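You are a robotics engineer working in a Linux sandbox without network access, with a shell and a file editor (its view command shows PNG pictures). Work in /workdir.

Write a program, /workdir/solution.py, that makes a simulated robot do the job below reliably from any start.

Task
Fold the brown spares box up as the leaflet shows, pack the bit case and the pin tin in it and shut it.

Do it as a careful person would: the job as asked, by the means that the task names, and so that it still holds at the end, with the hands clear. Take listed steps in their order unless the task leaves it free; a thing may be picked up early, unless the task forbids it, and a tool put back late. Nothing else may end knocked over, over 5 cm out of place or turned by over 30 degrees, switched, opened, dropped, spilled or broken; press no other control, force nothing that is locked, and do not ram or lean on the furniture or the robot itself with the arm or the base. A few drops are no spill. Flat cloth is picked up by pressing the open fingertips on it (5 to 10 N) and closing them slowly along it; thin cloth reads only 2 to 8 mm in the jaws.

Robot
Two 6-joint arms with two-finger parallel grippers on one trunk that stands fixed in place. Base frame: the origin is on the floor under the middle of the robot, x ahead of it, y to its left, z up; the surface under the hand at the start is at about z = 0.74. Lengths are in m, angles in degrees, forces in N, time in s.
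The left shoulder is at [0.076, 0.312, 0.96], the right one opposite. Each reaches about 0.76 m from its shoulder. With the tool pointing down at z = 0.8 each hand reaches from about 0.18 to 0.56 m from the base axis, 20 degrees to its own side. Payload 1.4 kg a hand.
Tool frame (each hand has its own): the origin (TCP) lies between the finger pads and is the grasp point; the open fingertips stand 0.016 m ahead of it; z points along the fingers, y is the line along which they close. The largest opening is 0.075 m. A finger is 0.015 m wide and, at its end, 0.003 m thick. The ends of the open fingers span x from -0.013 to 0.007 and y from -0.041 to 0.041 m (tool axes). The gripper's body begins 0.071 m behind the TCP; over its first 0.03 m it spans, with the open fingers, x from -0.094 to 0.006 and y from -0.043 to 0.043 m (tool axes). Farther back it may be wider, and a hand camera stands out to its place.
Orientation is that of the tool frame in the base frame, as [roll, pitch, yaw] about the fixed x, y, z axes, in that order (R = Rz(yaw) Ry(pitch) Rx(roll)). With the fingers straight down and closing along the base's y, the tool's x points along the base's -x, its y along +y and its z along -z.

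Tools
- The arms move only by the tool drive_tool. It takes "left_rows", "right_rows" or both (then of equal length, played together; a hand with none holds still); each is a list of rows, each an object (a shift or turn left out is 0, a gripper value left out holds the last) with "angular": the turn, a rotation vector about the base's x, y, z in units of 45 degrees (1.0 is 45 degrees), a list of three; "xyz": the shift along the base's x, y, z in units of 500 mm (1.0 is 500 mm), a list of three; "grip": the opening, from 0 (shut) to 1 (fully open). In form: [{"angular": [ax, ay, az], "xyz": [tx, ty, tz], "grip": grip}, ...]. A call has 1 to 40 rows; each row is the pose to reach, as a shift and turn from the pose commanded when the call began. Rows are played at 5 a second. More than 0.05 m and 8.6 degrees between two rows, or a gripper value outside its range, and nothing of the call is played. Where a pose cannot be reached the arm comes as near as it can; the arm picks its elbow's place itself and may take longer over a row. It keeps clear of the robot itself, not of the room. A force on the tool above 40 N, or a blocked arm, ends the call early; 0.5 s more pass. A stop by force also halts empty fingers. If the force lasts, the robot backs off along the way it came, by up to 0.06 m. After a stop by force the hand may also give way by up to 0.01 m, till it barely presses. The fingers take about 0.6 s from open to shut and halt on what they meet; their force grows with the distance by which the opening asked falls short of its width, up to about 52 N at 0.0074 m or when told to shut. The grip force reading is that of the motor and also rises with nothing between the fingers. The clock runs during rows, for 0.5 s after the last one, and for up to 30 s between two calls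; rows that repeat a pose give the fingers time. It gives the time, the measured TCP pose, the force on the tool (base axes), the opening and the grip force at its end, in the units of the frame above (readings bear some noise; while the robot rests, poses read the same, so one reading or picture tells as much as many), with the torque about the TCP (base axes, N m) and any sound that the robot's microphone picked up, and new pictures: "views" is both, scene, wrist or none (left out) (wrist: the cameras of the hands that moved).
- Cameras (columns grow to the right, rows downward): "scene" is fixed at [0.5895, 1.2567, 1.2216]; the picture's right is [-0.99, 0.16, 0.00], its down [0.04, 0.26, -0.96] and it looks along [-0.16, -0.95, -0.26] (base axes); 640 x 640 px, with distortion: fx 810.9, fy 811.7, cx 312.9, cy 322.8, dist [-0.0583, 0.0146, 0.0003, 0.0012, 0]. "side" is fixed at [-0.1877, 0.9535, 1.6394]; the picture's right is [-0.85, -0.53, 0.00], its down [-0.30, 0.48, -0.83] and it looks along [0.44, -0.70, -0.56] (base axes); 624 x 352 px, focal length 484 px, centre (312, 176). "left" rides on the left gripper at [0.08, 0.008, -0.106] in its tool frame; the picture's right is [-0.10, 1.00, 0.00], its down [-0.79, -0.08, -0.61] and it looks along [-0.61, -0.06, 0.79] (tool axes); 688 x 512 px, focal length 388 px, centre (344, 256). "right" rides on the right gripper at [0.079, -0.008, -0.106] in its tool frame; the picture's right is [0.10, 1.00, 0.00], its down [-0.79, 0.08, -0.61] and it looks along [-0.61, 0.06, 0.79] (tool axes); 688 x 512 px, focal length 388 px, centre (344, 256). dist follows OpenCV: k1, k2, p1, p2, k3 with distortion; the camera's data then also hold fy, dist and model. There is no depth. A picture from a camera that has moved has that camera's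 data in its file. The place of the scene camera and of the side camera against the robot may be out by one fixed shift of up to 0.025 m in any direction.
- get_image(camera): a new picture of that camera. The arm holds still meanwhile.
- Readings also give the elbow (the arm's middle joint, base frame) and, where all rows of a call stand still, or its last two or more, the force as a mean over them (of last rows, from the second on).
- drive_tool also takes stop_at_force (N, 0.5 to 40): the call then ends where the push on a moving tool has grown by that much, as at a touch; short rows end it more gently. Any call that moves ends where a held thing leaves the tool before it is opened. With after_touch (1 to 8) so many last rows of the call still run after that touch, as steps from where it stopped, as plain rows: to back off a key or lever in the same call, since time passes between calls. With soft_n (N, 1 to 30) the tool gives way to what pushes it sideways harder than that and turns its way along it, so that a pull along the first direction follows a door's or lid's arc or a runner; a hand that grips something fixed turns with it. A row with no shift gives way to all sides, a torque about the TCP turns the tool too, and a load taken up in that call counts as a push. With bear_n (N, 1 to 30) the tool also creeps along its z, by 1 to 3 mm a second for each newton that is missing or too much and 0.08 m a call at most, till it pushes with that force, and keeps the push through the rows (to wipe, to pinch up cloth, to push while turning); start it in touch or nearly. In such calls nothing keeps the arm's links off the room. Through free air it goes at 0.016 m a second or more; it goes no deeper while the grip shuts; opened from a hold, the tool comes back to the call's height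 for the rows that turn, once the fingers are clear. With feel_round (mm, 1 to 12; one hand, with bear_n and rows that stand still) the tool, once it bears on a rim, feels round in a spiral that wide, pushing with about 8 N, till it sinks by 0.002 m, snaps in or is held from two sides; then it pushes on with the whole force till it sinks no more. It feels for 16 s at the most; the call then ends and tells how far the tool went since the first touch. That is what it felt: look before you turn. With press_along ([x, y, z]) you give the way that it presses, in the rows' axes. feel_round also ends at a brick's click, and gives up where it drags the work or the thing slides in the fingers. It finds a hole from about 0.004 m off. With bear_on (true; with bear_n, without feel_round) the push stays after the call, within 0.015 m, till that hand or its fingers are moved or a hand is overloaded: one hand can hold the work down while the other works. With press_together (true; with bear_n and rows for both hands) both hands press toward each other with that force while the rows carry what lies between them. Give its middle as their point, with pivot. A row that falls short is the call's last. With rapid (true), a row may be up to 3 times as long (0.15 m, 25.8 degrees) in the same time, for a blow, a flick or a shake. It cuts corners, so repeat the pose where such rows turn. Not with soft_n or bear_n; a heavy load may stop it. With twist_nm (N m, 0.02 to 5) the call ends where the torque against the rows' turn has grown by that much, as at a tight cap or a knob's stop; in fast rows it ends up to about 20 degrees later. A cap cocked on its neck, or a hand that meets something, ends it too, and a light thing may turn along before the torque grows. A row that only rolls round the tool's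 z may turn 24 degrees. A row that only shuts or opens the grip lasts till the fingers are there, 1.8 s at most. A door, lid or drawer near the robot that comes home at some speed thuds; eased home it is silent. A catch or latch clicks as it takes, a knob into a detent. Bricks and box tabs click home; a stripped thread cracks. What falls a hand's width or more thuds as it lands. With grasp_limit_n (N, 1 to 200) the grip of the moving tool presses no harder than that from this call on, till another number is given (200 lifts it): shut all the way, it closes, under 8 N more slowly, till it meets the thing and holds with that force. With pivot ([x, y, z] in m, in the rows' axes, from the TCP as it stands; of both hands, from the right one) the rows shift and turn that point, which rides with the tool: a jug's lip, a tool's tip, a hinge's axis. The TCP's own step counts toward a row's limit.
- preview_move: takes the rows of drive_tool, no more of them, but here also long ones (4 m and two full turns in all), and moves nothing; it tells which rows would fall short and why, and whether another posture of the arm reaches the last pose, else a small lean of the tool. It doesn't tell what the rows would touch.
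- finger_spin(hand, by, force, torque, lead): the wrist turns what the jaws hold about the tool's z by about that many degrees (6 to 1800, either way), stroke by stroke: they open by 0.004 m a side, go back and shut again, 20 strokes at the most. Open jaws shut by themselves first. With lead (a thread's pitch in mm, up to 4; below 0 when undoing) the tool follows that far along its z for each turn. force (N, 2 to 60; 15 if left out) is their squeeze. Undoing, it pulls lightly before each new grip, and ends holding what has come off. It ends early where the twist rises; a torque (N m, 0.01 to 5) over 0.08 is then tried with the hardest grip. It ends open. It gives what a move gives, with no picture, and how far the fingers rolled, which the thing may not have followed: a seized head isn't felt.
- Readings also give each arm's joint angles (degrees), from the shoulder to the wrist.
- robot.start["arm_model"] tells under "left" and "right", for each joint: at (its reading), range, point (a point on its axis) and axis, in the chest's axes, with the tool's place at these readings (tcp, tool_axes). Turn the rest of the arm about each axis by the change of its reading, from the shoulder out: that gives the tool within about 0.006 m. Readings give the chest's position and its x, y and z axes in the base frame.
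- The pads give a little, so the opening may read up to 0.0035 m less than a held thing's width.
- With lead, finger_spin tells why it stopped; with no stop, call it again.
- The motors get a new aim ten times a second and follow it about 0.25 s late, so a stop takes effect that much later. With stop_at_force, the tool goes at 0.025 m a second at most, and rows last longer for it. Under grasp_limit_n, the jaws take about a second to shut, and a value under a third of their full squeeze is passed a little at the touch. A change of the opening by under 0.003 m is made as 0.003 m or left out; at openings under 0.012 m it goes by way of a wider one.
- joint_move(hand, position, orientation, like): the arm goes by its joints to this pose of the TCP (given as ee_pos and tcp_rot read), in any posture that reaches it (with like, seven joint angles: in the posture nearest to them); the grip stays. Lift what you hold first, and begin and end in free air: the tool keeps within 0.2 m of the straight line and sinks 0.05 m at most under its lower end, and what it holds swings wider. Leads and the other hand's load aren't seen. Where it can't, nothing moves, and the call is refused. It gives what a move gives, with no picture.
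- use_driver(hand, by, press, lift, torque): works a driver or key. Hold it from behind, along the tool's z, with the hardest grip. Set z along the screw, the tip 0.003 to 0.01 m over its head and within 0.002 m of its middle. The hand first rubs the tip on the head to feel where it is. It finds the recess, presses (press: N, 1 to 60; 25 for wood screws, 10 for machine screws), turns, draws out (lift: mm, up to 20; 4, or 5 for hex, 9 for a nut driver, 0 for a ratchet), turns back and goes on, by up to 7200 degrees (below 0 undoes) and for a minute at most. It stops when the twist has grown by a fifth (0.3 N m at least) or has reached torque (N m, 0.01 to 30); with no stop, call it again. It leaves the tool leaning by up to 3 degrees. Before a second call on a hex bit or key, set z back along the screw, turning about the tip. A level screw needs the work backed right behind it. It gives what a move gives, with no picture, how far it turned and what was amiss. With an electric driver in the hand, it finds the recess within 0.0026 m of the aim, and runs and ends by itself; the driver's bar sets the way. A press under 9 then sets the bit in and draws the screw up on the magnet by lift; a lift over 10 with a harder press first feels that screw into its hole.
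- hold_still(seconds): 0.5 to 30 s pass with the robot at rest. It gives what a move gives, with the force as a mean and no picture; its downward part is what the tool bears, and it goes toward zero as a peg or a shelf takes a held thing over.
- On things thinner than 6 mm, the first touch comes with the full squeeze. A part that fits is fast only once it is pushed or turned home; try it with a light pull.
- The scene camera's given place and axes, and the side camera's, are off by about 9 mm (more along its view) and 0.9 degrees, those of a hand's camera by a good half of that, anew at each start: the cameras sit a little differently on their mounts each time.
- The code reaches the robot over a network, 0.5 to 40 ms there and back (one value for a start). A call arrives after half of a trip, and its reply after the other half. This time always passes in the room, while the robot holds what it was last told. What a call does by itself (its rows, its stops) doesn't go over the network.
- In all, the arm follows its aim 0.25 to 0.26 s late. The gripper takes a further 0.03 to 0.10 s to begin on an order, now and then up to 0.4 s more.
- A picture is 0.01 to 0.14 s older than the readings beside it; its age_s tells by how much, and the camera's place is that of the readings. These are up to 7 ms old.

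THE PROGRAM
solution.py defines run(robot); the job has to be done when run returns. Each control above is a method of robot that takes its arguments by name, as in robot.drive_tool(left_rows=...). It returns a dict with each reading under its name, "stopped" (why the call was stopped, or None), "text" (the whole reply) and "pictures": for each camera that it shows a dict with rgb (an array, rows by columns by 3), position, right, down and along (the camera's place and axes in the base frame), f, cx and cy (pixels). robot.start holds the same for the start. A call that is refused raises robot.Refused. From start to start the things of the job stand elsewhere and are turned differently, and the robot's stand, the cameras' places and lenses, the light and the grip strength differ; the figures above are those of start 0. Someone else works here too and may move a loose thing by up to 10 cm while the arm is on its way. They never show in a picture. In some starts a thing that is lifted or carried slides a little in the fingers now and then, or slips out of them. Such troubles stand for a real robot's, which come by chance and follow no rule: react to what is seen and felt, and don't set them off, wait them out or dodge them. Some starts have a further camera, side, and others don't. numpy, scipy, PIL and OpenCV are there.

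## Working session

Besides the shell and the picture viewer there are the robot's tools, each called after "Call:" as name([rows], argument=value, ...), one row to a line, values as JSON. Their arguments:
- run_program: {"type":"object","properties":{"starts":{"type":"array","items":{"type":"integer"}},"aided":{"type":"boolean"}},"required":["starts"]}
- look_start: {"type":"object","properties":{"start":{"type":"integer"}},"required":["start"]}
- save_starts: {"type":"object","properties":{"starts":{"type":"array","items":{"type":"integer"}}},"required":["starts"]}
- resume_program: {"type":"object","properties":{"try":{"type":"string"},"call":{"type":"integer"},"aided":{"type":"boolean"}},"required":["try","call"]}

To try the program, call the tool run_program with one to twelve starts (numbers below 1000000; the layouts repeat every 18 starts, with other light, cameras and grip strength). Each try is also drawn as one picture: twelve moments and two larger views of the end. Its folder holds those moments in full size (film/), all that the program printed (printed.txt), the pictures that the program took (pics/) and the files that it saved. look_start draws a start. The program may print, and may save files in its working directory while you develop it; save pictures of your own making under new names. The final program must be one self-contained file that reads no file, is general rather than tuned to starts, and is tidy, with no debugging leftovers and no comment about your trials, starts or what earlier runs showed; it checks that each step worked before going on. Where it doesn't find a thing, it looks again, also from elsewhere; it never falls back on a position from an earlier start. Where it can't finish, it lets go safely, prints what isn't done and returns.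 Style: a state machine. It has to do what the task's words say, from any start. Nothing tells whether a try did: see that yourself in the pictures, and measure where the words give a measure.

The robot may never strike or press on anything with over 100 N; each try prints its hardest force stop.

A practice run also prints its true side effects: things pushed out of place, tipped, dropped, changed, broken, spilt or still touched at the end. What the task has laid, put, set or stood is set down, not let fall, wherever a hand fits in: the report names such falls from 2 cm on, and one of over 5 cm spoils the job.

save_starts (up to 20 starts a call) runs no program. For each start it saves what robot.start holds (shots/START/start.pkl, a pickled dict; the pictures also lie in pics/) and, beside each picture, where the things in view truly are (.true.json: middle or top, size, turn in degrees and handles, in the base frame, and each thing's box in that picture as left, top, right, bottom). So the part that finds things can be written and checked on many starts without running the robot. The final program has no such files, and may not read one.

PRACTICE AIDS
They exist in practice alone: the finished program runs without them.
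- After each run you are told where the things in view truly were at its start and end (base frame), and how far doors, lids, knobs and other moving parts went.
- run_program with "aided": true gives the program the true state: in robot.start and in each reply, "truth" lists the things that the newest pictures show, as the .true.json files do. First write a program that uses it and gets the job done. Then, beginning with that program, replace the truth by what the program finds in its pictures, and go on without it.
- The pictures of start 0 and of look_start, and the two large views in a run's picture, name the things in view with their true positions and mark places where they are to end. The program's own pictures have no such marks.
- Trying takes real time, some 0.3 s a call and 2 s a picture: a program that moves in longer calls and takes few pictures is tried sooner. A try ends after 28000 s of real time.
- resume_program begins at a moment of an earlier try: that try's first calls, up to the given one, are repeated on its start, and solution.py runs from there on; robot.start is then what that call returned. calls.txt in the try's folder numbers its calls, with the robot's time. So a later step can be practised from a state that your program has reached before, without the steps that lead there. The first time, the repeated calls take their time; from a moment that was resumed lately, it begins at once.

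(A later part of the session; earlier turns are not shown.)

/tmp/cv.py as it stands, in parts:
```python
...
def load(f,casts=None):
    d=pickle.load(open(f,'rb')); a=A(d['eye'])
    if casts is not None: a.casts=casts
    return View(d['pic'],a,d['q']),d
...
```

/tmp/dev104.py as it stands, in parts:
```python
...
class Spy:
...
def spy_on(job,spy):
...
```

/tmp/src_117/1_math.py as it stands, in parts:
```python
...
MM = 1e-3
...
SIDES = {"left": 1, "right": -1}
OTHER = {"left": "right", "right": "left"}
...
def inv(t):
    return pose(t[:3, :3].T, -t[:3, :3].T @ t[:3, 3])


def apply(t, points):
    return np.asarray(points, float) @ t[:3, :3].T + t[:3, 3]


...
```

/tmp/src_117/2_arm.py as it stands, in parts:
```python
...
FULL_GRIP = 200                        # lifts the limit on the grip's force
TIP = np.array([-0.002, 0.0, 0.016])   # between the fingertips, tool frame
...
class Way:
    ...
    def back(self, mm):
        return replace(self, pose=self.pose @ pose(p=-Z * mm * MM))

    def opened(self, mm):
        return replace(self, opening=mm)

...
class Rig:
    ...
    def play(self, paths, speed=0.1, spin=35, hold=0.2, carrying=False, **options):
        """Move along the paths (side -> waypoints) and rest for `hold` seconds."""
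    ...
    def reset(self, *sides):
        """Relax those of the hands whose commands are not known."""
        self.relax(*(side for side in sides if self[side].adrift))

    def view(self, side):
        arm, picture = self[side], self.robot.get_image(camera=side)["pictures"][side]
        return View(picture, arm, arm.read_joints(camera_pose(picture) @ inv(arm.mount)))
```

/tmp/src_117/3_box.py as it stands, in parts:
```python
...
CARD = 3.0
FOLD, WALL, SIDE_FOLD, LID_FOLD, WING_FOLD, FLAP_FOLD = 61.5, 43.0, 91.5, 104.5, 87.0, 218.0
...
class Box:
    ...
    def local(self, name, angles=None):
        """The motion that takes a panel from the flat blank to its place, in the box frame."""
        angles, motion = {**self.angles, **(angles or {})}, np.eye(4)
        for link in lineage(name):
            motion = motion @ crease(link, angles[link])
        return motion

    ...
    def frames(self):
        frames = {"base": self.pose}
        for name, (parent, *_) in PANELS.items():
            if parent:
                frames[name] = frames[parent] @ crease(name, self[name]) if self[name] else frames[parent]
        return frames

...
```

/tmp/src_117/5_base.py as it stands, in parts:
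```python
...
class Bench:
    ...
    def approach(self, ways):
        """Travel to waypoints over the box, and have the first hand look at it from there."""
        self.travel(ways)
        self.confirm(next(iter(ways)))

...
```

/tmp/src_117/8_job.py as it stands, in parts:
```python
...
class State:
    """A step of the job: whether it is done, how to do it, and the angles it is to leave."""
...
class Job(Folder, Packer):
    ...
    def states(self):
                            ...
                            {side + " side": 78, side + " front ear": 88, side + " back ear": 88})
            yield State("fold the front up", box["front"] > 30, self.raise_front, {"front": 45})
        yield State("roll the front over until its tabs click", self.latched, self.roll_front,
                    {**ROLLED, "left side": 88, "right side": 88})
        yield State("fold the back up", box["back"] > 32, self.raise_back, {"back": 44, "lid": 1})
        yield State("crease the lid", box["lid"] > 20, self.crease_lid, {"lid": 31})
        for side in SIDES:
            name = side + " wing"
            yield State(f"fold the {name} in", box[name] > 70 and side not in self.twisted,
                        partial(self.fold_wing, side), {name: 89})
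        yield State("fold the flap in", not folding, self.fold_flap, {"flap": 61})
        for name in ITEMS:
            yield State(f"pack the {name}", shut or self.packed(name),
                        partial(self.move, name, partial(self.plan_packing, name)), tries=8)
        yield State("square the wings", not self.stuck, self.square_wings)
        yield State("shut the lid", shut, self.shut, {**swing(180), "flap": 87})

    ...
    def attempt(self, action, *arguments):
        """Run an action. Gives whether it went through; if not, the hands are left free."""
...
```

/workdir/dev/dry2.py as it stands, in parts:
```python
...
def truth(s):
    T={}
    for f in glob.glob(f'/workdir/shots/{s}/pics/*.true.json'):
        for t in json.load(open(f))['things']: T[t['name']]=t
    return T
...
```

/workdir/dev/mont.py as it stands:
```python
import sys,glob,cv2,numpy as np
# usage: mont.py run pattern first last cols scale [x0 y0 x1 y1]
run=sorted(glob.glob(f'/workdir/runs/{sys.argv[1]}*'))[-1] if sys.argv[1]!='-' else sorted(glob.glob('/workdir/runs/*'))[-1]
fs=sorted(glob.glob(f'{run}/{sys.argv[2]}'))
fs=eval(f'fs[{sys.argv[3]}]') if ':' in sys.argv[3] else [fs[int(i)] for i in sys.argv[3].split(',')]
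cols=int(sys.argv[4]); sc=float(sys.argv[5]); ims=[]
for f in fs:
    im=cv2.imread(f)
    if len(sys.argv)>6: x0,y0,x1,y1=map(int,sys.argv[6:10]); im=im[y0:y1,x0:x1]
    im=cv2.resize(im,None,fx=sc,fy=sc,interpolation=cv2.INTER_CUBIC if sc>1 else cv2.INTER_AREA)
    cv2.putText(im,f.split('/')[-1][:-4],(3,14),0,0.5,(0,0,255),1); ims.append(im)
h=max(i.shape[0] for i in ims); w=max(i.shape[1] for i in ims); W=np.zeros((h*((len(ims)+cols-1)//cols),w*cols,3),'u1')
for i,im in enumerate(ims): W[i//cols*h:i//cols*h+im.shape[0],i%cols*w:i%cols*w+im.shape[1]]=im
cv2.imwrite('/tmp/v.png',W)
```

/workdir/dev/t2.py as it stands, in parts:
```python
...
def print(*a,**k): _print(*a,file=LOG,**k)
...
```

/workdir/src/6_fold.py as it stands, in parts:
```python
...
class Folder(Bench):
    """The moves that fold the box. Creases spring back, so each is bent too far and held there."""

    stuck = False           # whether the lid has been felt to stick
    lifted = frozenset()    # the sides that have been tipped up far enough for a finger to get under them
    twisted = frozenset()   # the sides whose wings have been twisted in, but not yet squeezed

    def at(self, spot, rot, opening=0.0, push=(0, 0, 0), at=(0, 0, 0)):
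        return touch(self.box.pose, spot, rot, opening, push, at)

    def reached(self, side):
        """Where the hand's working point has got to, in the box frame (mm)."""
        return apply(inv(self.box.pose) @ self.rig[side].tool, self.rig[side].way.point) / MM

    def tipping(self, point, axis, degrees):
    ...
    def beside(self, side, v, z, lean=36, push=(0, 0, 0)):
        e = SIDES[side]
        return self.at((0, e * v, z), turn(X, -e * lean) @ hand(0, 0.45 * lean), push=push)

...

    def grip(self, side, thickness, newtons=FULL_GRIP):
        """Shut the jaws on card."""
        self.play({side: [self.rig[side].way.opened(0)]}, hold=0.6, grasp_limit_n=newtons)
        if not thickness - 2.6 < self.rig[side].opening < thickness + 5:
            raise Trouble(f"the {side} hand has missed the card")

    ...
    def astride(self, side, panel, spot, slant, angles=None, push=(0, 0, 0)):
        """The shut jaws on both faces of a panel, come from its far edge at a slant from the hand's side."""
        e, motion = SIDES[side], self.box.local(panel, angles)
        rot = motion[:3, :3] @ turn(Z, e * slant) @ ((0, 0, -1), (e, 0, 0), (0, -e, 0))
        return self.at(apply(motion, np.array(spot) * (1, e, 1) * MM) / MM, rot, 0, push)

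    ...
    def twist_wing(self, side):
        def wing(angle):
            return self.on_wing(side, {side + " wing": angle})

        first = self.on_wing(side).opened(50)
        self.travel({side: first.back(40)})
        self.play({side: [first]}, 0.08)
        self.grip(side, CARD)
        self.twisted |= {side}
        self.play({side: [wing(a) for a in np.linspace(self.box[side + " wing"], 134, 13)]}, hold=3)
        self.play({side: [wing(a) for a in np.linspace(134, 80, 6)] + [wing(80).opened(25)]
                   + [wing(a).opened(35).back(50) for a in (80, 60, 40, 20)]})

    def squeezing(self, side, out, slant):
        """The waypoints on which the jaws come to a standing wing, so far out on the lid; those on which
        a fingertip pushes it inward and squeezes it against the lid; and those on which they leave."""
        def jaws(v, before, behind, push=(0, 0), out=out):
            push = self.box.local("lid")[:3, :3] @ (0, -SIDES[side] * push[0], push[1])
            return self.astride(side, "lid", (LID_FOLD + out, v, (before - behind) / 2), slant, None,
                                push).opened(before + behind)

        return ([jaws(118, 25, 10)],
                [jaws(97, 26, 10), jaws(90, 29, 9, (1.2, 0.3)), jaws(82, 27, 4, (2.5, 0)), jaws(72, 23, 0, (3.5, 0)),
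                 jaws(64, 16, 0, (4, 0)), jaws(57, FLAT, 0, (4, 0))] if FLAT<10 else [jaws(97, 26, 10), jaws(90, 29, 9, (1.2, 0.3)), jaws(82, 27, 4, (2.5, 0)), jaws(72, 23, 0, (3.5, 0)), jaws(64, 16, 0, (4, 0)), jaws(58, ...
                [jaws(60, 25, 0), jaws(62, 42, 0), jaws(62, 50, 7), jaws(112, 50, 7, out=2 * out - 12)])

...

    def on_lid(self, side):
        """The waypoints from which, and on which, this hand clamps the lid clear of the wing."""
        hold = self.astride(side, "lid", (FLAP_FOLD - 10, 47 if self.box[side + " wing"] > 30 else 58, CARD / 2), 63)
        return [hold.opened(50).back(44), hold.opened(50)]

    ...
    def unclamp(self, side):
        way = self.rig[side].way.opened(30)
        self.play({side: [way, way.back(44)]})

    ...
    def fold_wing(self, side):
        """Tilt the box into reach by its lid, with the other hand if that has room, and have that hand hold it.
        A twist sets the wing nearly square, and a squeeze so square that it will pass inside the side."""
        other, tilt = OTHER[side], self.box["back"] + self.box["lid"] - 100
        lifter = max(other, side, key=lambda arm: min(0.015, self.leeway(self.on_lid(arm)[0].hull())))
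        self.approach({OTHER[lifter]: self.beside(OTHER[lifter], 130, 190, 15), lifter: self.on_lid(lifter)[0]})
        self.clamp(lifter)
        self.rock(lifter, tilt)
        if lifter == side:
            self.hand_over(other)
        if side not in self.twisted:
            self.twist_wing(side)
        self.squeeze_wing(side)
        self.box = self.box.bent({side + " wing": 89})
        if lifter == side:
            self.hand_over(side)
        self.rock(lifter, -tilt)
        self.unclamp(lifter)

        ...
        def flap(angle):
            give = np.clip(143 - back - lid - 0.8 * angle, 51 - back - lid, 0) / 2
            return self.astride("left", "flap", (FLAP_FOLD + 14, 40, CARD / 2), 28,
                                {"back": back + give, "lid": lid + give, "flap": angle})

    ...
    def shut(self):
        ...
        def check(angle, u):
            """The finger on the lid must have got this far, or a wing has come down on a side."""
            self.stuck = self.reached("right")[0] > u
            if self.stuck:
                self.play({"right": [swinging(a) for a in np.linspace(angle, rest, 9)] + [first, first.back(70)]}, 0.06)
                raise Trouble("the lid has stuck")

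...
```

```bash
cd /workdir; awk '/^crease the lid/,0' runs/118_start142/log.txt | grep -v refine | cut -c1-180 | sed -n 1,150p; grep "cal rms\|^off" runs/118_start142/log.txt
```

```text
crease the lid
  #252 r [-58.7 -49.   88.3] F[0 1 0] w35.2/0  box[2 -0 0]
  #254 r [-59.  -49.1  24.4] F[0 0 0] w35.2/0  box[2 -0 0]
  #255 r [-60.4 -49.   22.6] F[-1  0  0] w9.2/14  box[-1 0 -1]
  #256 r [-54.4 -49.6  22.3] F[ 0 -1  0] w9.2/14  box[3 1 -1]
  #257 r [-65.4 -50.5  20.9] F[0 0 3] w9.2/15  box[-5 1 1] t23
  #260 bw=42 l=10 wt=78 box[-3 1 -0] t22
  #261 l [113.7 106.  114.1] F[-2 -1  5] w2.0/56 r [-59.2 -52.1  20. ] F[2 2 9] w9.2/15 bw=55 l=17 box[2 0 -0]
  #262 l [ 72.9 106.1 103.8] F[-1 -1  3] w2.0/56 llw=-0 l=71 box[2 0 -0]
  #263 l [115.8 105.3 107.4] F[3 0 1] w2.0/56 l=40 box[2 0 -0]
  #264 l [121.2 139.1 143.3] F[-1  0  1] w30.0/0 bw=36 l=37 box[2 0 -0]
  #265 r [-57.9 -50.9  22. ] F[-2 -1  1] w34.8/0  box[1 0 -0]
  #266 r [-58.1 -50.6  93.6] F[0 0 0] w34.8/0  box[1 0 -0]
  #269 t=559 saw [338.9 105. ] 7.1 box[2 0 -0] lid=36/37 
== #269 t=559 real=774 bc [ 645.9 -121.3] err[-4.9  0.3] 1 pt [350.3 392.8] err[-1.2  3.9] 1
fold the left wing in
  #270 r [131.7 -98.3 146.8] F[0 0 0] w49.0/0  box[2 0 -0]
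  #272 r [125.8 -56.1 129.6] F[-1  0  0] w49.0/0  box[2 0 -0]
  #273 r [125.5 -56.1 128.2] F[-2 -2 -1] w2.2/56  box[2 0 -0]
  #274 bw=42 l=35 box[-5 -2 -0] t24
  #275 l [126.3 133.  128.9] F[-1  0  0] w49.8/0  box[-12 -2 -0] t24
  #276 l [117.3 107.7  99.7] F[0 0 1] w49.8/0  box[-12 -2 -0] t24
  #277 l [116.  107.8  98.1] F[0 0 0] w2.0/56  box[-12 -2 -0] t24
  #278 l [101.6  71.9 104.4] F[-3  3  1] w2.0/56 bw=43 llw=133 l=32 lf=-4 box[-10 -2 -0] t24
  #279 l [111.4 135.7 141.6] F[0 0 0] w35.0/0 llw=75 lf=0 box[-10 -2 -0] t24
  #280 l [111.1 118.8 101.8] F[ 0 -1  0] w35.0/0  box[-10 -2 -0] t24
  #281 l [113.2  54.6 101.3] F[-1  2  0] w10.0/1 r [112.   59.1  99.8] F[-1 -2 -1] w2.2/56 llw=168 box[-10 -2 -0] t24
  #282 r [125.3 -57.7 124.8] F[ 0  0 -1] w2.2/56 llw=94 box[-8 -1 -0] t25
  #283 r [164.2 -58.5  31.2] F[-1  1  2] w2.2/56 bw=41 box[-5 -1 -0]
  #284 r [131.3 -98.5 145.1] F[-2  1  0] w30.2/0  box[2 -1 -0]
  #287 t=608 saw [338.6 105. ] 7.3 box[2 -1 -1] lw=100/94 
== #287 t=608 real=877 bc [ 645.9 -121.3] err[-4.9  0.3] 1 pt [348.7 394.7] err[-2.1  6.3] -1
fold the right wing in
  #288 l [127.   87.5 149. ] F[-1  0  0] w50.0/0  box[2 -1 -1]
  #290 l [121.5  45.6 127.7] F[2 1 0] w50.0/0  box[2 -1 -1]
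  #291 l [120.9  46.1 129.8] F[0 0 0] w2.2/56  box[-1 -0 -1]
  #292 l=31 box[-5 2 0] t26
  #293 r [ 121.9 -134.1  132.2] F[-1  1  0] w50.3/0  box[-11 2 0] t26
  #294 r [ 114.  -107.7  102.2] F[-2 -1  1] w50.3/0  box[-11 2 0] t26
  #295 r [ 114.1 -107.6  102. ] F[0 0 1] w2.0/56 bw=42 box[-11 3 -1] t26
  #296 r [ 98.1 -68.5 107.1] F[ 0 -2  1] w2.0/56 lf=-3 rlw=131 box[-12 3 -1] t26
  #297 r [ 107.3 -136.3  144.9] F[-2 -1  0] w35.0/0 lf=-1 rlw=74 box[-12 3 -1] t25
  #298 r [ 108.1 -118.8  104.4] F[0 1 0] w35.0/0  box[-12 3 -1] t25
  #299 r [109.5 -70.   94.9] F[ 0 -8  0] w10.3/3 l [107.2 -52.   94.2] F[0 7 0] w2.2/56 bw=44 l=33 rlw=139 box[-14 12 2] t21
  #300 l [120.3  50.1 125.6] F[0 1 0] w2.2/56 rlw=80 box[-11 7 0] t23
  #301 l [160.6  47.6  36. ] F[ 0 -1  0] w2.2/56 bw=42 l=31 box[-5 0 -1]
  #302 l [126.9  86.3 149.8] F[-1 -1  0] w30.2/0  box[2 0 -1]
  #305 t=657 saw [337.6 106.2] 7.1 box[2 -1 -0] rw=91/80 
== #305 t=657 real=971 bc [ 645.9 -121.3] err[-4.9  0.3] 1 pt [347.4 394.1] err[-3.5  6.1] 0
fold the flap in
  #306 r [-57.1 -49.9  89.8] F[0 1 0] w35.0/0  box[2 -1 -0]
  #308 r [-57.7 -50.2  24.5] F[0 0 1] w35.0/0  box[2 -1 -0]
  #309 r [-58.8 -50.3  23.2] F[ 0 -1  0] w9.0/19 iw=102 box[-1 -1 -0]
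  #310 r [-57.2 -52.6  23.5] F[0 1 0] w9.0/17  box[0 -2 -0]
  #311 r [-65.3 -50.5  22.4] F[0 1 4] w9.0/18  box[-3 -0 -0] t12
  #315 l [149.5  40.4 117.2] F[-2  0  1] w2.0/56 r [-59.  -53.4  21. ] F[ 0  1 11] w9.0/18 bw=22 l=34 lf=108 box[-1 -1 -0]
  #316 bw=38 l=36 lf=62 box[-1 -1 -0]
  #318 r [-58.6 -51.2  23.4] F[0 0 0] w34.5/0  box[-1 -0 -0]
  #319 r [-58.1 -50.7  93.3] F[ 0  0 -1] w34.5/0  box[-1 -0 -0]
  #322 t=692 saw [337.3 105.4] 7.1 box[2 -1 -0] flap=72/62 
== #322 t=692 real=1021 bc [ 645.9 -121.3] err[-4.9  0.3] 1 pt [347.4 394.1] err[-3.5  6.1] -0
pack the bit case
  #324 r [ 248.6 -269.7  108.1] F[0 1 0] w74.7/0  box[2 -1 -0]
  #326 r [ 277.3 -266.9   35.3] F[ 1 -1  0] w0.0/40  box[2 -1 -0]
  #327 r [ -21.9 -216.8   18.4] F[ 3  0 10] w0.0/39  box[2 -1 -0]
  #328 r [ -20.6 -215.8   19. ] F[1 0 8] w0.0/38  box[2 -1 -0]
  #329 r [ -20.1 -215.5   19.2] F[ 0 -1  7] w0.0/39  box[2 -1 -0]
  #330 r [ -19.7 -215.7   19.1] F[-2 -1  8] w0.0/39  box[2 -1 -0]
  #331 r [ -14.3 -215.1   33.9] F[ 1  1 -1] w0.0/38  box[2 -1 -0]
  #332 r [ -13.8 -216.1   88.9] F[0 1 0] w74.5/0  box[2 -1 -0]
  #336 t=718 saw [336.4 105.2] 6.8 box[3 -1 -0]  
== #336 t=718 real=1046 bc [ 347.6 -111.4] err[-0.3 -1.3] 1 pt [346.7 395.8] err[-3.7  7.9] -0
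pack the bit case
  #338 r [ -14.1 -218.4   74.1] F[ 1  0 -1] w74.5/0  box[3 -1 -0]
  #340 r [ -12.5 -217.5    5.7] F[0 0 0] w74.5/0  box[3 -1 -0]
  #341 r [ -12.6 -218.1    4.4] F[1 1 1] w45.5/28  box[3 -1 -0]
  #342 r [ -16.2 -217.2   17. ] F[ 0 -1 -1] w45.5/27  box[3 -1 -0]
  #343 r [   7.7 -155.9   18.3] F[0 0 0] w45.5/28  box[3 -1 -0]
  #344 r [   8.4 -156.9   55. ] F[ 1  1 -1] w45.5/28  box[3 -1 -0]
  #345 r [-10.4 -36.   56.7] F[1 1 0] w45.5/28  box[3 -1 -0]
  #347 r [ -0.3 -36.6  37.9] F[-3 -3  0] w45.5/28  box[3 -1 -0]
  #348 r [ -0.8 -36.6   7. ] F[ 0  0 -1] w45.5/27  box[3 -1 -0]
  #349 r [ -0.7 -35.5  75.5] F[ 1  0 -1] w65.5/0  box[3 -1 -0]
  #353 t=745 saw [337.  103.6] 6.5 box[2 1 0]  
== #353 t=745 real=1071 bc [340.  63.] err[2.3 4.2] 0 pt [350.  394.8] err[-0.8  5.9] -0
pack the pin tin
  #355 l [ 45.4 288.2  74.7] F[0 0 0] w72.0/0  box[2 1 0]
  #357 l [ 44.6 283.6   5.6] F[0 1 0] w72.0/0  box[2 1 0]
  #358 l [ 43.7 283.7   4.6] F[0 0 0] w41.5/27  box[2 1 0]
  #359 l [ 43.5 286.7  17.4] F[-1  0 -1] w41.5/27  box[2 1 0]
  #360 l [  9.  155.3  18.1] F[ 1 -1 -1] w41.5/27  box[2 1 0]
  #361 l [  8.4 155.4  57. ] F[ 0  0 -2] w41.5/27  box[2 1 0]
  #362 l [-9.4 36.7 56.3] F[-2  1  0] w41.5/27  box[2 1 0]
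  #364 l [ 0.7 37.9 39.7] F[1 0 0] w41.5/27  box[2 1 0]
  #365 l [-0.8 38.8  7.2] F[0 0 0] w41.5/27  box[2 1 0]
  #366 l [ 0.3 37.7 77.1] F[0 0 0] w61.2/0  box[2 1 0]
  #370 t=772 saw [337.1 105.4] 7.2 box[2 -1 -0]  
== #370 t=772 real=1099 bc [338.5  72.3] err[ 2.8 -5.3] 0 pt [333.  137.9] err[-1.5 -2.4] 0
shut the lid
  #371 l [-56.3  78.2 108. ] F[2 2 0] w3.5/0  box[2 -1 -0]
  #373 l [-55.9  78.4  54.3] F[0 0 1] w3.5/0 r [147.3  -5.1 110.7] F[-2  0  0] w74.5/0  box[2 -1 -0]
  #374 l [-55.3  79.8  46.8] F[-1  1 18] w4.0/3  box[2 -1 -0]
  #375 r [ 11.6  -5.7 108.9] F[1 1 1] w71.7/1 l=54 box[2 -2 -0]
  #376 l=38 box[2 -2 -0]
  trouble: the lid has stuck
  #378 l [-53.9  72.5  53.6] F[ 0 -1  0] w19.5/0  box[2 -2 -0]
  #379 l [-55.5  99.2 116.3] F[0 1 0] w19.5/0 bw=45 box[2 -2 -0]
  #385 t=800 saw [336.7 104.4] 6.7 box[2 -1 -0] back=47/45 lid=37/38 flap=70/62 
== #385 t=800 real=1131 bc [338.6  72.1] err[ 2.6 -5. ] -0 pt [329.6 145.9] err[-4.   5.9] 1
square the wings
  #386 l [ 94.4 143.  107. ] F[1 0 1] w34.5/0 r [  94.4 -142.8  108.4] F[2 0 0] w34.5/0  box[2 -1 -0]
  #388 l [ 90.9 117.7  88.8] F[0 0 1] w34.5/0 r [  90.4 -116.5   88.9] F[-3  0  0] w34.5/0  box[2 -1 -0]
  #389 l [96.3 48.4 93.9] F[ 0  2 -1] w10.5/6 r [ 87.9 -45.   96.1] F[-2 -2  0] w9.0/0 bw=42 llw=166 l=36 lf=50 rlw=109 box[17 -38 17] t2
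  #390 l [ 82.5 111.8 133. ] F[ 0  0 -1] w57.0/0 r [  82.6 -112.5  133.6] F[3 0 0] w57.0/0 bw=39 llw=96 rlw=80 box[18 -43 19]
  #393 t=815 saw [357.4  65.9] 26.4 box[1 -2 -1]  
== #393 t=815 real=1153 bc [373.7  26.9] err[1.9 3.9] 0 pt [339.8  91.9] err[-3.1 -3.5] 0
put the box in place
  #395 l [-11.   91.   87.8] F[1 0 0] w29.5/0  box[1 -2 -1]
  #397 l [-11.   90.3  22.9] F[0 0 1] w29.5/0  box[1 -2 -1]
  #398 l [-10.7  90.3  23. ] F[ 1 -1  1] w2.0/56  box[2 -2 -1]
  #399 l [ 23.5 130.9  23.1] F[ 0 -1  1] w2.0/56  box[6 39 -19]
  #400 l [-9.3 91.  23.3] F[ 1 -1  0] w30.0/0  box[5 -2 1]
  #401 l [-10.4  91.6  93.3] F[ 0  0 -1] w30.0/0  box[5 -2 1]
  #404 t=837 saw [342.8 104.8] 8.1 box[2 -2 -0]  
== #404 t=837 real=1174 bc [344.6  70.6] err[ 2.7 -4.5] 0 pt [336.2 135.7] err[-1.5 -2.6] 1
shut the lid
  #405 l [-54.4  77.7 107.9] F[-1  1  0] w4.0/0  box[2 -2 -0]
  #407 l [-56.7  78.2  55.7] F[0 0 0] w4.0/0 r [146.3  -3.8 110.6] F[2 1 1] w72.0/0  box[2 -2 -0]
  #408 l [-55.8  78.1  46.7] F[ 1  1 16] w4.5/2  box[2 -2 -0]
  #409 r [ 10.7  -5.6 109. ] F[2 0 0] w72.0/1 l=53 box[2 -2 -0]
  #410 l=38 box[2 -2 -0]
  trouble: the lid has stuck
  #412 l [-55.1  69.9  53.9] F[-1  0 -1] w20.0/0  box[2 -2 -0]
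  #413 l [-56.4  97.4 116.5] F[-1 -1 -2] w20.0/0 bw=45 box[2 -2 -0]
  #419 t=866 saw [342.5 103.5] 7.7 box[2 -0 0] back=46/45 lid=37/38 flap=70/50 
== #419 t=866 real=1205 bc [346.3  60.5] err[2.1 4.7] 0 pt [335.3 134.7] err[-2.4 -3.4] 0
square the wings
  #420 l [ 95.  142.4 107.1] F[-1  0  0] w35.0/0 r [  95.  -144.2  108.6] F[-1  0  1] w35.2/0  box[2 -0 0]
  #422 l [ 91.8 117.4  89.2] F[-1  0  1] w35.0/0 r [  92.  -116.4   90.1] F[ 3 -1  0] w35.2/0  box[2 -0 0]
  #423 >> stopped in row 12 (left hand): the held thing left the tool; the commanded pose is now the measured one []
  #424 l [97.2 63.4 92.9] F[-1 10  2] w9.2/4 r [ 97.1 -76.1  82.4] F[ -1 -10   0] w33.0/55 bw=29 llw=169 l=50 lf=32 rlw=91 box[-3 3 5] t5
  #424 l [97.2 63.4 92.9] F[-1 10  2] w9.2/4 r [ 97.1 -76.1  82.4] F[ -1 -10   0] w33.0/55  box[-3 3 5] t5
  #425 l [ 82.6 110.8 132.3] F[ 0  0 -2] w56.8/0 r [  83.6 -111.   132.3] F[0 0 0] w57.0/0 bw=39 llw=100 l=37 lf=49 rlw=81 box[-1 12 8]
  #430 t=884 saw [338.  115.3] 16.2 box[2 -0 -1]  
== #430 t=884 real=1226 bc [347.6  75.1] err[2.5 4.9] 1 pt [325.  144.3] err[-2.2 -2.7] -0
put the box in place
  #431 bw=45 box[2 -0 -1]
  #432 r [-10.8 -91.   88.9] F[1 0 1] w30.2/0  box[2 -0 -1]
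  #434 r [-11.1 -90.7  24.9] F[ 0 -1  0] w30.2/0  box[2 -0 -1]
  #435 r [-11.7 -90.8  23.8] F[ 0 -1  1] w2.0/56 rs=90 box[3 -1 0]
cal rms 0.95 mean 0.72 18 [ 1.  -0.7  6.8] [ 0.3 -0.8  0.  -0.7  1.7 -1.8] [-0.2 -0.8  0.5] [-4.3  1.2  3.9] [ 0.3 -0.1 -0.4 -1.4  0.1  2.6] [-0.1  0.6  1. ]
off [2.1 2.4] -0.3
```

```bash
cd /workdir; for r in 118_start143 118_start126 112_start126 114_start139; do echo $r; awk '/^fold the left wing/,/^fold the flap/' runs/$r/log.txt | grep -E "F\[.*F\[|saw" | uniq | cut -c1-180; done
```

```text
118_start143
  #277 l [111.6  60.5 100.2] F[-1  3  0] w8.8/2 r [106.6  56.7  99.9] F[ 1 -3  0] w2.2/50 bw=45 llw=167 box[-11 -3 0] t23
  #283 t=597 saw [344.7 106.8] 6.7 box[0 -0 0] lw=98/94 
  #296 r [108.2 -58.8 102.8] F[-2 -3  0] w9.5/2 l [110.9 -56.8 101.3] F[ 0  4 -1] w2.2/50 rlw=166 box[-10 5 0] t24
  #302 t=643 saw [344.8 109.7] 6.8 box[0 -0 0] rw=90/93 
118_start126
  #272 l [109.7  58.5 103.6] F[-1  4  0] w6.5/3 r [109.5  56.5 101.1] F[ 1 -5 -1] w2.1/52 bw=46 llw=172 box[-11 -3 0] t23
  #278 t=599 saw [342.4 106. ] 8.0 box[-1 -0 1] lw=105/98 
  #290 r [108.9 -60.7 101.5] F[-1 -4  0] w6.8/2 l [107.6 -53.8 101.5] F[-1  3  0] w2.1/52 rlw=171 box[-12 7 1] t22
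  #296 t=648 saw [341.8 105.3] 7.9 box[-0 1 1] rw=102/97 
112_start126
  #270 l [109.6  60.2 100.5] F[-1  4  1] w9.9/2 r [109.4  56.5  98. ] F[ 0 -4 -1] w2.1/52 llw=165 box[-12 -1 0] t24
  #276 t=567 saw [341.6 107.7] 7.4 box[-0 1 0] lw=91/93 
  #288 r [107.3 -65.4 102.1] F[-2 -7  0] w10.4/3 l [106.2 -55.  100.9] F[-1  5  0] w2.1/52 bw=44 rlw=155 box[-13 9 1] t22
  #294 t=615 saw [339.7 110.9] 7.2 box[-0 1 0] rw=93/88 
114_start139
  #288 l [113.9  58.   99.4] F[-1  3  1] w9.6/1 r [114.   58.7  97.7] F[ 1 -3 -1] w2.2/50 llw=168 box[-11 1 0] t26
  #294 t=590 saw [341.9 106.4] 6.8 box[0 -0 0] lw=98/95 
  #306 r [113.2 -64.6 100.2] F[ 0 -7  0] w10.4/2 l [111.4 -53.6  98.5] F[-1  5  1] w2.2/50 rlw=157 box[-15 9 2] t25
  #312 t=639 saw [340.9 108.4] 6.8 box[0 0 1] rw=89/88 
```

```bash
cd /workdir; cp /tmp/src_117/6_fold.py src/6_fold.py; cat > dev/q.py <<'E'

def run(robot):
    spy=Spy(robot); spy.start=pickle.load(open('/workdir/shots/1/start.pkl','rb'))
    job=Job(spy); spy_on(job,spy); load(job,spy,RESUME)
    def where(side):
        F=job.box.frames()['lid']; o=[]
        for n in ('B lid','B right lid wing','B left lid wing'):
            o.append(apply(inv(F)@spy.off,spy.truth[n]['centre'])*1000)
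        A=job.rig[side]
        tips=[apply(inv(F)@A.tool,TIP+np.array([0,e*A.opening/2*MM,0]))*1000 for e in (1,-1)]
        H=job.rig[OTHER[side]]
        print('     lid,rw,lw',*o,'tips',*tips,'holder',apply(inv(F)@H.tool,TIP)*1000)
    def squeeze_wing(side):
        self=job
        come, inward, leave = self.squeezing(side, 76, 60)
        hold = self.rig[OTHER[side]].way
        against = [replace(hold, push=-way.push, point=apply(inv(hold.pose) @ way.pose, way.point)) for way in inward]
        self.rig.reset(side)
        self.play({side: come}); self.rig.view(side); where(side)
        for a,b in zip(inward,against):
            self.play({side: [a], OTHER[side]: [b]}, 0.04, hold=0); self.rig.view(side); where(side)
        self.play({side:[inward[-1].opened(0)]},hold=2,grasp_limit_n=12); self.rig.view(side); where(side)
        self.twisted -= {side}
        self.play({side: leave, OTHER[side]: [hold]}, 0.08,grasp_limit_n=FULL_GRIP); self.rig.view(side); where(side)
    job.squeeze_wing=squeeze_wing
    job.attempt(job.fold_wing,'right')
E
X=dev/q.py V=True sh dev/go.sh '' 6 118_start142 287
```

```text
(no output)
```

Call:
resume_program(try="runs/118_start142", call=287, aided=true)

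```text
start 142: the program ran to its end; ended at 658 s after 30 calls; force stops 1, the hardest at 40 N; side effects: none; picture: runs/119_start142/film.png
truly, at the start (base frame, m): brown spares box middle [0.354, -0.075, 0.741], turned -67.0 degrees; bit case middle [0.644, -0.127, 0.749], turned -88.0 degrees; brown spares box inside top [0.356, -0.075, 0.743], turned -67.0 degrees; pin tin middle [0.542, 0.185, 0.749], turned -17.0 degrees; brown spares box front wall middle [0.278, -0.108, 0.741], turned to -0.0 degrees (shut 90.0, open 0.0); brown spares box wall top middle [0.255, -0.117, 0.741], turned to -0.0 degrees (shut 90.0, open 0.0); brown spares box inner wall middle [0.232, -0.127, 0.741], turned to 0.0 degrees (shut 90.0, open 0.0); brown spares box right front ear middle [0.319, -0.213, 0.741], turned to -0.0 degrees (shut 90.0, open 0.0); brown spares box right side middle [0.398, -0.18, 0.741], turned to 0.0 degrees (shut 90.0, open 0.0); brown spares box left front ear middle [0.232, -0.004, 0.741], turned to -0.0 degrees (shut 90.0, open 0.0); brown spares box back wall middle [0.431, -0.043, 0.741], turned to -0.0 degrees (shut 90.0, open 0.0); brown spares box left side middle [0.311, 0.029, 0.741], turned to 0.0 degrees (shut 90.0, open 0.0); brown spares box right back ear middle [0.474, -0.148, 0.741], turned to 0.0 degrees (shut 90.0, open 0.0); brown spares box left back ear middle [0.387, 0.061, 0.741], turned to 0.0 degrees (shut 90.0, open 0.0); brown spares box lid middle [0.503, -0.013, 0.741], turned to -0.0 degrees (shut 90.0, open 0.0); brown spares box right lid wing middle [0.545, -0.107, 0.741], turned to 0.0 degrees (shut 90.0, open 0.0)
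truly, at the end (base frame, m): brown spares box middle [0.337, 0.103, 0.741], turned -83.0 degrees; bit case middle [0.644, -0.127, 0.749], turned -88.0 degrees; brown spares box inside top [0.339, 0.103, 0.743], turned -83.0 degrees; pin tin middle [0.348, 0.387, 0.749], turned 18.0 degrees; brown spares box left lid wing middle [0.421, 0.2, 0.832], turned to 94.0 degrees (shut 90.0, open 0.0); brown spares box lid flap middle [0.466, 0.119, 0.895], turned to -0.4 degrees (shut 90.0, open 0.0); brown spares box lid middle [0.445, 0.117, 0.825], turned to 31.4 degrees (shut 90.0, open 0.0); brown spares box left back ear middle [0.386, 0.177, 0.763], turned to 91.0 degrees (shut 90.0, open 0.0); brown spares box right lid wing middle [0.442, 0.031, 0.832], turned to 97.8 degrees (shut 90.0, open 0.0); brown spares box back wall middle [0.414, 0.113, 0.756], turned to 42.4 degrees (shut 90.0, open 0.0); brown spares box left side middle [0.326, 0.194, 0.763], turned to 90.6 degrees (shut 90.0, open 0.0); brown spares box right side middle [0.348, 0.012, 0.763], turned to 88.5 degrees (shut 90.0, open 0.0); brown spares box right back ear middle [0.402, 0.043, 0.764], turned to 92.7 degrees (shut 90.0, open 0.0); brown spares box left front ear middle [0.271, 0.159, 0.763], turned to 89.6 degrees (shut 90.0, open 0.0); brown spares box wall top middle [0.279, 0.096, 0.785], turned to 78.1 degrees (shut 90.0, open 0.0); brown spares box inner wall middle [0.283, 0.096, 0.765], turned to 100.8 degrees (shut 90.0, open 0.0)
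truly, parts that move: brown spares box front wall turns from 90 (shut) to 0 (open) degrees: -0 at the start, -0 to 91.2 on the way, 89.4 at the end; brown spares box wall top turns from 90 (shut) to 0 (open) degrees: -0 at the start, -0 to 83.1 on the way, 78.1 at the end; brown spares box inner wall turns from 90 (shut) to 0 (open) degrees: 0 at the start, 0 to 109.4 on the way, 100.8 at the end; brown spares box right front ear turns from 90 (shut) to 0 (open) degrees: -0 at the start, -2.9 to 154.3 on the way, 89.5 at the end; brown spares box right side turns from 90 (shut) to 0 (open) degrees: 0 at the start, -0.1 to 135.8 on the way, 88.5 at the end; brown spares box left front ear turns from 90 (shut) to 0 (open) degrees: -0 at the start, -3.3 to 150.2 on the way, 89.6 at the end; brown spares box back wall turns from 90 (shut) to 0 (open) degrees: -0 at the start, -0.5 to 55 on the way, 42.4 at the end; brown spares box left side turns from 90 (shut) to 0 (open) degrees: 0 at the start, -0.1 to 136 on the way, 90.6 at the end
```

```bash
cd /workdir; cut -c1-200 runs/119_start142/log.txt; python3 dev/mont.py 119 'pics/*right.png' -9: 3 0.8
```

```text
  #288 l [127.5  87.3 149.1] F[ 0 -1  1] w50.0/0  box[2 -1 -1]
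  #290 l [121.2  45.9 128.1] F[ 1  0 -1] w50.0/0  box[2 -1 -1]
  #291 l [121.3  45.5 128.9] F[1 0 0] w2.2/57  box[0 -2 0]
  #292 l=31 box[-5 1 0] t26
  #293 r [ 121.3 -134.2  131.3] F[1 0 0] w50.3/0  box[-12 1 0] t26
  #294 r [ 113.6 -107.8  102.7] F[2 0 0] w50.3/0  box[-12 1 0] t26
  #295 r [ 113.2 -108.1  101.3] F[ 2 -1  1] w2.0/56 bw=42 box[-11 2 -1] t26
  #296 r [ 97.3 -69.2 106.7] F[ 0 -1  1] w2.0/56 lf=-3 rlw=131 box[-13 2 -1] t26
  #297 r [ 107.1 -136.2  144.9] F[-1  0  0] w35.0/0 lf=-1 rlw=74 box[-12 1 -1] t26
  #298 r [ 108.4 -118.4  104.8] F[0 1 1] w35.0/0  box[-12 1 -1] t26
     lid,rw,lw [161.1   1.1   0.7] [163.9 -90.5  16.7] [163.9  87.   16.2] tips [ 180.5 -118.3   25.1] [ 180.5 -118.5   -9.9] holder [205.6  47.7   2.2]
  #300 r [106.9 -96.4 104.5] F[-1  0  1] w35.0/0 l [105.7 -96.1 101.9] F[ 0  1 -2] w2.2/56  box[-12 1 -1] t26
     lid,rw,lw [161.1   1.1   0.7] [163.9 -90.5  16.7] [163.9  87.   16.2] tips [179.9 -96.5  26.5] [179.7 -96.3  -8.5] holder [205.6  47.7   2.2]
  #302 r [102.8 -88.  105.7] F[ 0 -1  1] w38.0/0 l [103.9 -90.2 103.2] F[0 2 0] w2.2/57 rlw=89 box[-11 1 -1] t26
     lid,rw,lw [162.1   0.1   0.6] [163.9 -86.6  16.1] [164.9  87.   16.1] tips [180.1 -88.2  32.2] [179.6 -87.9  -5.8] holder [206.   46.6   2.3]
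  #304 r [101.4 -80.  107.2] F[-2 -2  2] w31.0/1 l [102.9 -82.7 104.7] F[ 1  2 -1] w2.2/56 rlw=104 box[-11 0 0] t26
     lid,rw,lw [162.1   0.1   0.6] [164.7 -82.6  15.4] [164.9  86.   16.2] tips [181.1 -80.2  30.5] [180.8 -79.8  -0.5] holder [206.8  46.1   2.8]
  #306 r [104.8 -73.6 106. ] F[-1 -5  0] w23.0/1 l [102.  -72.7 104.4] F[-3  2  0] w2.2/56 rlw=122 box[-12 1 -1] t26
     lid,rw,lw [161.1   1.1   0.7] [163.5 -77.8  14. ] [163.9  87.   16.2] tips [180.7 -73.5  23. ] [180.6 -73.6  -0. ] holder [206.2  46.2   3.2]
  #308 r [108.2 -66.5 103.9] F[ 1 -5 -1] w14.0/2 l [104.7 -62.6 102.3] F[-2  5  0] w2.2/56 rlw=147 box[-13 4 0] t25
     lid,rw,lw [160.3   3.2   1.6] [162.8 -70.2  10. ] [164.   89.1  17. ] tips [179.6 -66.5  14.6] [179.5 -66.6   0.6] holder [205.4  48.2   3.8]
  #310 r [109.7 -59.2 102.6] F[ 0 -4  1] w10.3/2 l [107.3 -56.6 101.7] F[0 3 0] w2.2/56 rlw=164 box[-13 3 0] t25
     lid,rw,lw [160.3   3.2   1.6] [162.  -68.8   5.9] [164.   89.1  17. ] tips [178.8 -59.2  11. ] [178.7 -59.2   0.7] holder [205.5  48.2   4.1]
  #312 r [110.9 -56.9 103.2] F[ 1 -4  1] w6.3/10 rlw=172 box[-13 3 -1] t25
     lid,rw,lw [160.3   2.2   1.7] [162.9 -68.9   4.7] [164.   88.1  17.1] tips [179.7 -56.8   7.9] [179.6 -56.9   1.6] holder [205.8  47.7   4.3]
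  #314 l [120.1  48.5 127.1] F[1 1 1] w2.2/57 rlw=98 box[-12 3 0] t25
     lid,rw,lw [159.9   3.   -0.4] [162.6 -82.7  14.8] [163.8  88.9  16. ] tips [ 243.6 -112.7   49.5] [ 243.4 -112.8   -8. ] holder [205.1  48.5   2.4]
  #316 l [159.9  47.5  36.1] F[-2 -1  1] w2.2/56  box[-5 0 -1]
  #317 l [127.6  86.5 149.5] F[0 0 0] w30.2/0  box[2 0 -1]
```

View /tmp/v.png

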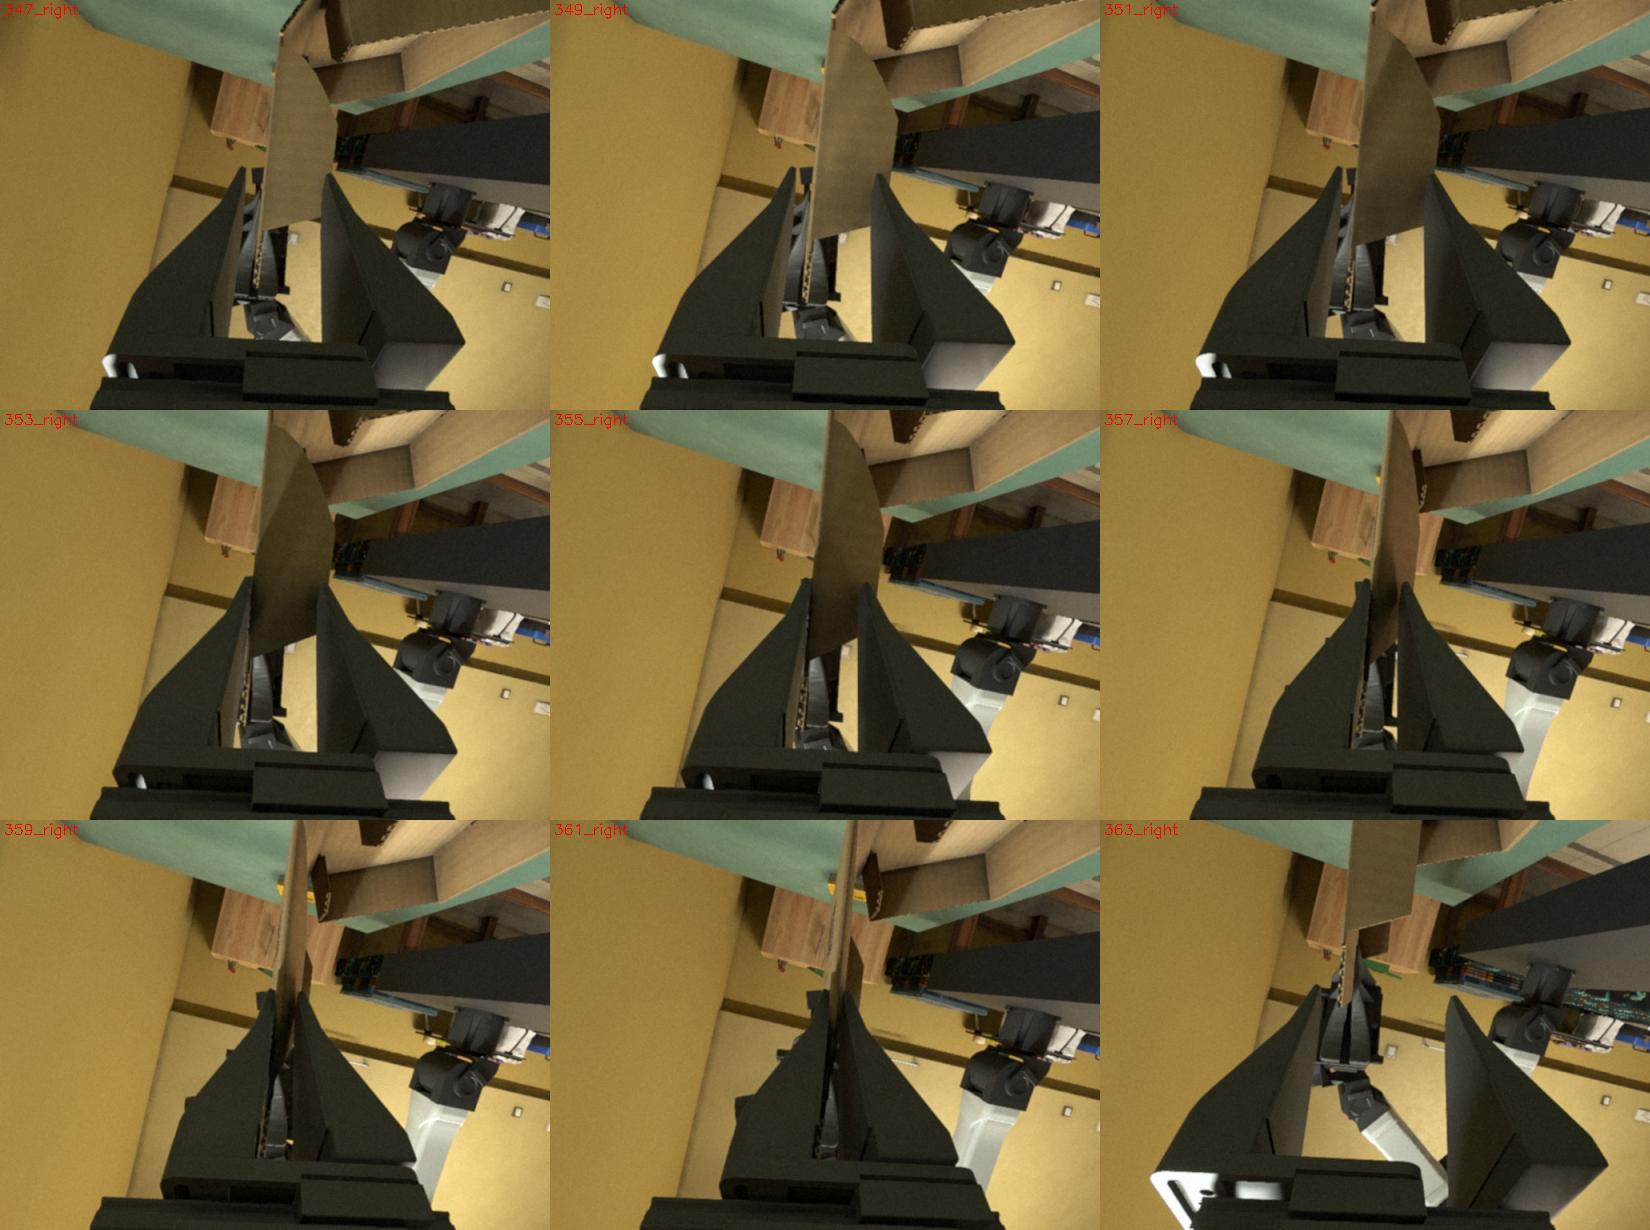

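```bash
cd /workdir; python3 - <<'E'
p='src/6_fold.py'; s=open(p).read()
a=s.index('    def squeezing(self, side, out, slant):'); b=s.index('    def on_lid(self, side):')
s=s[:a]+'''    def squeeze_wing(self, side, out, slant):
        """Push a standing wing inward with a fingertip, so far out on the lid, and squeeze it flat
        against the lid. The other hand, which holds the lid, takes up the push."""
        def jaws(v, before, behind, push=(0, 0), out=out):
            push = self.box.local("lid")[:3, :3] @ (0, -SIDES[side] * push[0], push[1])
            return self.astride(side, "lid", (LID_FOLD + out, v, (before - behind) / 2), slant, None,
                                push).opened(before + behind)

        inward = [jaws(97, 26, 13), jaws(90, 28, 14, (1.2, 0)), jaws(82, 26, 11, (2.5, -0.5)),
                  jaws(72, 22, 5, (3.5, -0.5)), jaws(64, 17, 2, (4, 0)), jaws(58, 12, 0, (4, 0))]
        hold = self.rig[OTHER[side]].way
        against = [replace(hold, push=-way.push, point=apply(inv(hold.pose) @ way.pose, way.point)) for way in inward]
        self.rig.reset(side)
        self.play({side: [jaws(118, 25, 13)]})
        self.play({side: inward, OTHER[side]: against}, 0.03)
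        self.grip(side, 2 * CARD, 12, hold=1.4)
        self.unsquared -= {side}
        leave = [jaws(60, 25, 0), jaws(62, 42, 0), jaws(62, 50, 7), jaws(112, 50, 7, out=2 * out - 12)]
        self.play({side: leave, OTHER[side]: [hold]}, 0.08, grasp_limit_n=FULL_GRIP)

    def square_wing(self, side):
        """Squeeze a wing once more while the other hand holds the lid by the folded flap."""
        other = OTHER[side]
        hold = self.astride(other, "flap", (FLAP_FOLD + 16, 45, CARD / 2), 50).opened(50)
        self.approach({side: self.beside(side, 170, 150, 25), other: hold.back(44)})
        self.play({other: [hold]}, 0.08)
        self.grip(other, CARD)
        self.squeeze_wing(side, 56, 56)
        self.unclamp(other)

'''+s[b:]
s=s.replace('''    stuck = False           # whether the lid has been felt to stick
    lifted = frozenset()    # the sides that have been tipped up far enough for a finger to get under them
    twisted = frozenset()   # the sides whose wings have been twisted in, but not yet squeezed
''','''    lifted = frozenset()      # the sides that have been tipped up far enough for a finger to get under them
    unsquared = frozenset()   # the sides whose wings have been bent in, but are still to be squeezed square
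''')
s=s.replace('''    def grip(self, side, thickness, newtons=FULL_GRIP):
        """Shut the jaws on card."""
        self.play({side: [self.rig[side].way.opened(0)]}, hold=0.6, grasp_limit_n=newtons)''','''    def grip(self, side, thickness, newtons=FULL_GRIP, hold=0.6):
        """Shut the jaws on card."""
        self.play({side: [self.rig[side].way.opened(0)]}, hold=hold, grasp_limit_n=newtons)''')
s=s.replace('self.twisted |= {side}','self.unsquared |= {side}').replace('''        if side not in self.twisted:
            self.twist_wing(side)
        self.squeeze_wing(side)
''','''        if side not in self.unsquared:
            self.twist_wing(side)
        self.squeeze_wing(side, 76, 60)
''')
s=s.replace('''            self.stuck = self.reached("right")[0] > u
            if self.stuck:
''','''            if self.reached("right")[0] > u:
                self.unsquared = frozenset(SIDES)
''')
open(p,'w').write(s)
p='src/8_job.py'; s=open(p).read()
s=s.replace('''box[name] > 70 and side not in self.twisted,
                        partial(self.fold_wing, side), {name: 89})''','''box[name] > 70 and side not in self.unsquared,
                        partial(self.fold_wing if box["flap"] < 20 else self.square_wing, side), {name: 89})''')
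s=s.replace('''        yield State("square the wings", not self.stuck, self.square_wings)
''','')
open(p,'w').write(s)
E
grep -n "twisted\|stuck" src/*.py; cat dev/st.py | head -40
```

```text
src/6_fold.py:496:                raise Trouble("the lid has stuck")
# a Job in a saved state, without a robot
import sys,glob,pickle,time
exec(''.join(open(f).read() for f in sorted(glob.glob('/workdir/src/[1-9]_*.py'))))
np.set_printoptions(linewidth=200,suppress=True,precision=3)
class R: pass
def job_at(f):
    r=R(); r.start=pickle.load(open('/workdir/shots/1/start.pkl','rb')); J=Job(r)
    S=pickle.load(open(f,'rb')); J.__dict__.update(S['d']); J.rig.clicks=S['clicks']; J.box=Box(**S['box'])
    for h,a in S['arms'].items(): J.rig[h].__dict__.update(a); J.rig[h].way=Way(**a['way'])
    return J
def room_picture(J,f='/tmp/v.png'):
    im=np.zeros(MAP_SHAPE+(3,),np.uint8); im[J.room>0]=(90,160,90); im[footprint(J.box.solids())]=(60,120,180)
    for n,w in J.items.items(): im[footprint([item_solid(n,w)])]=(255,80,0) if n[0]=='b' else (0,220,255)
    cv2.imwrite(f,cv2.resize(im[::-1,::-1],None,fx=2,fy=2,interpolation=cv2.INTER_NEAREST))
```

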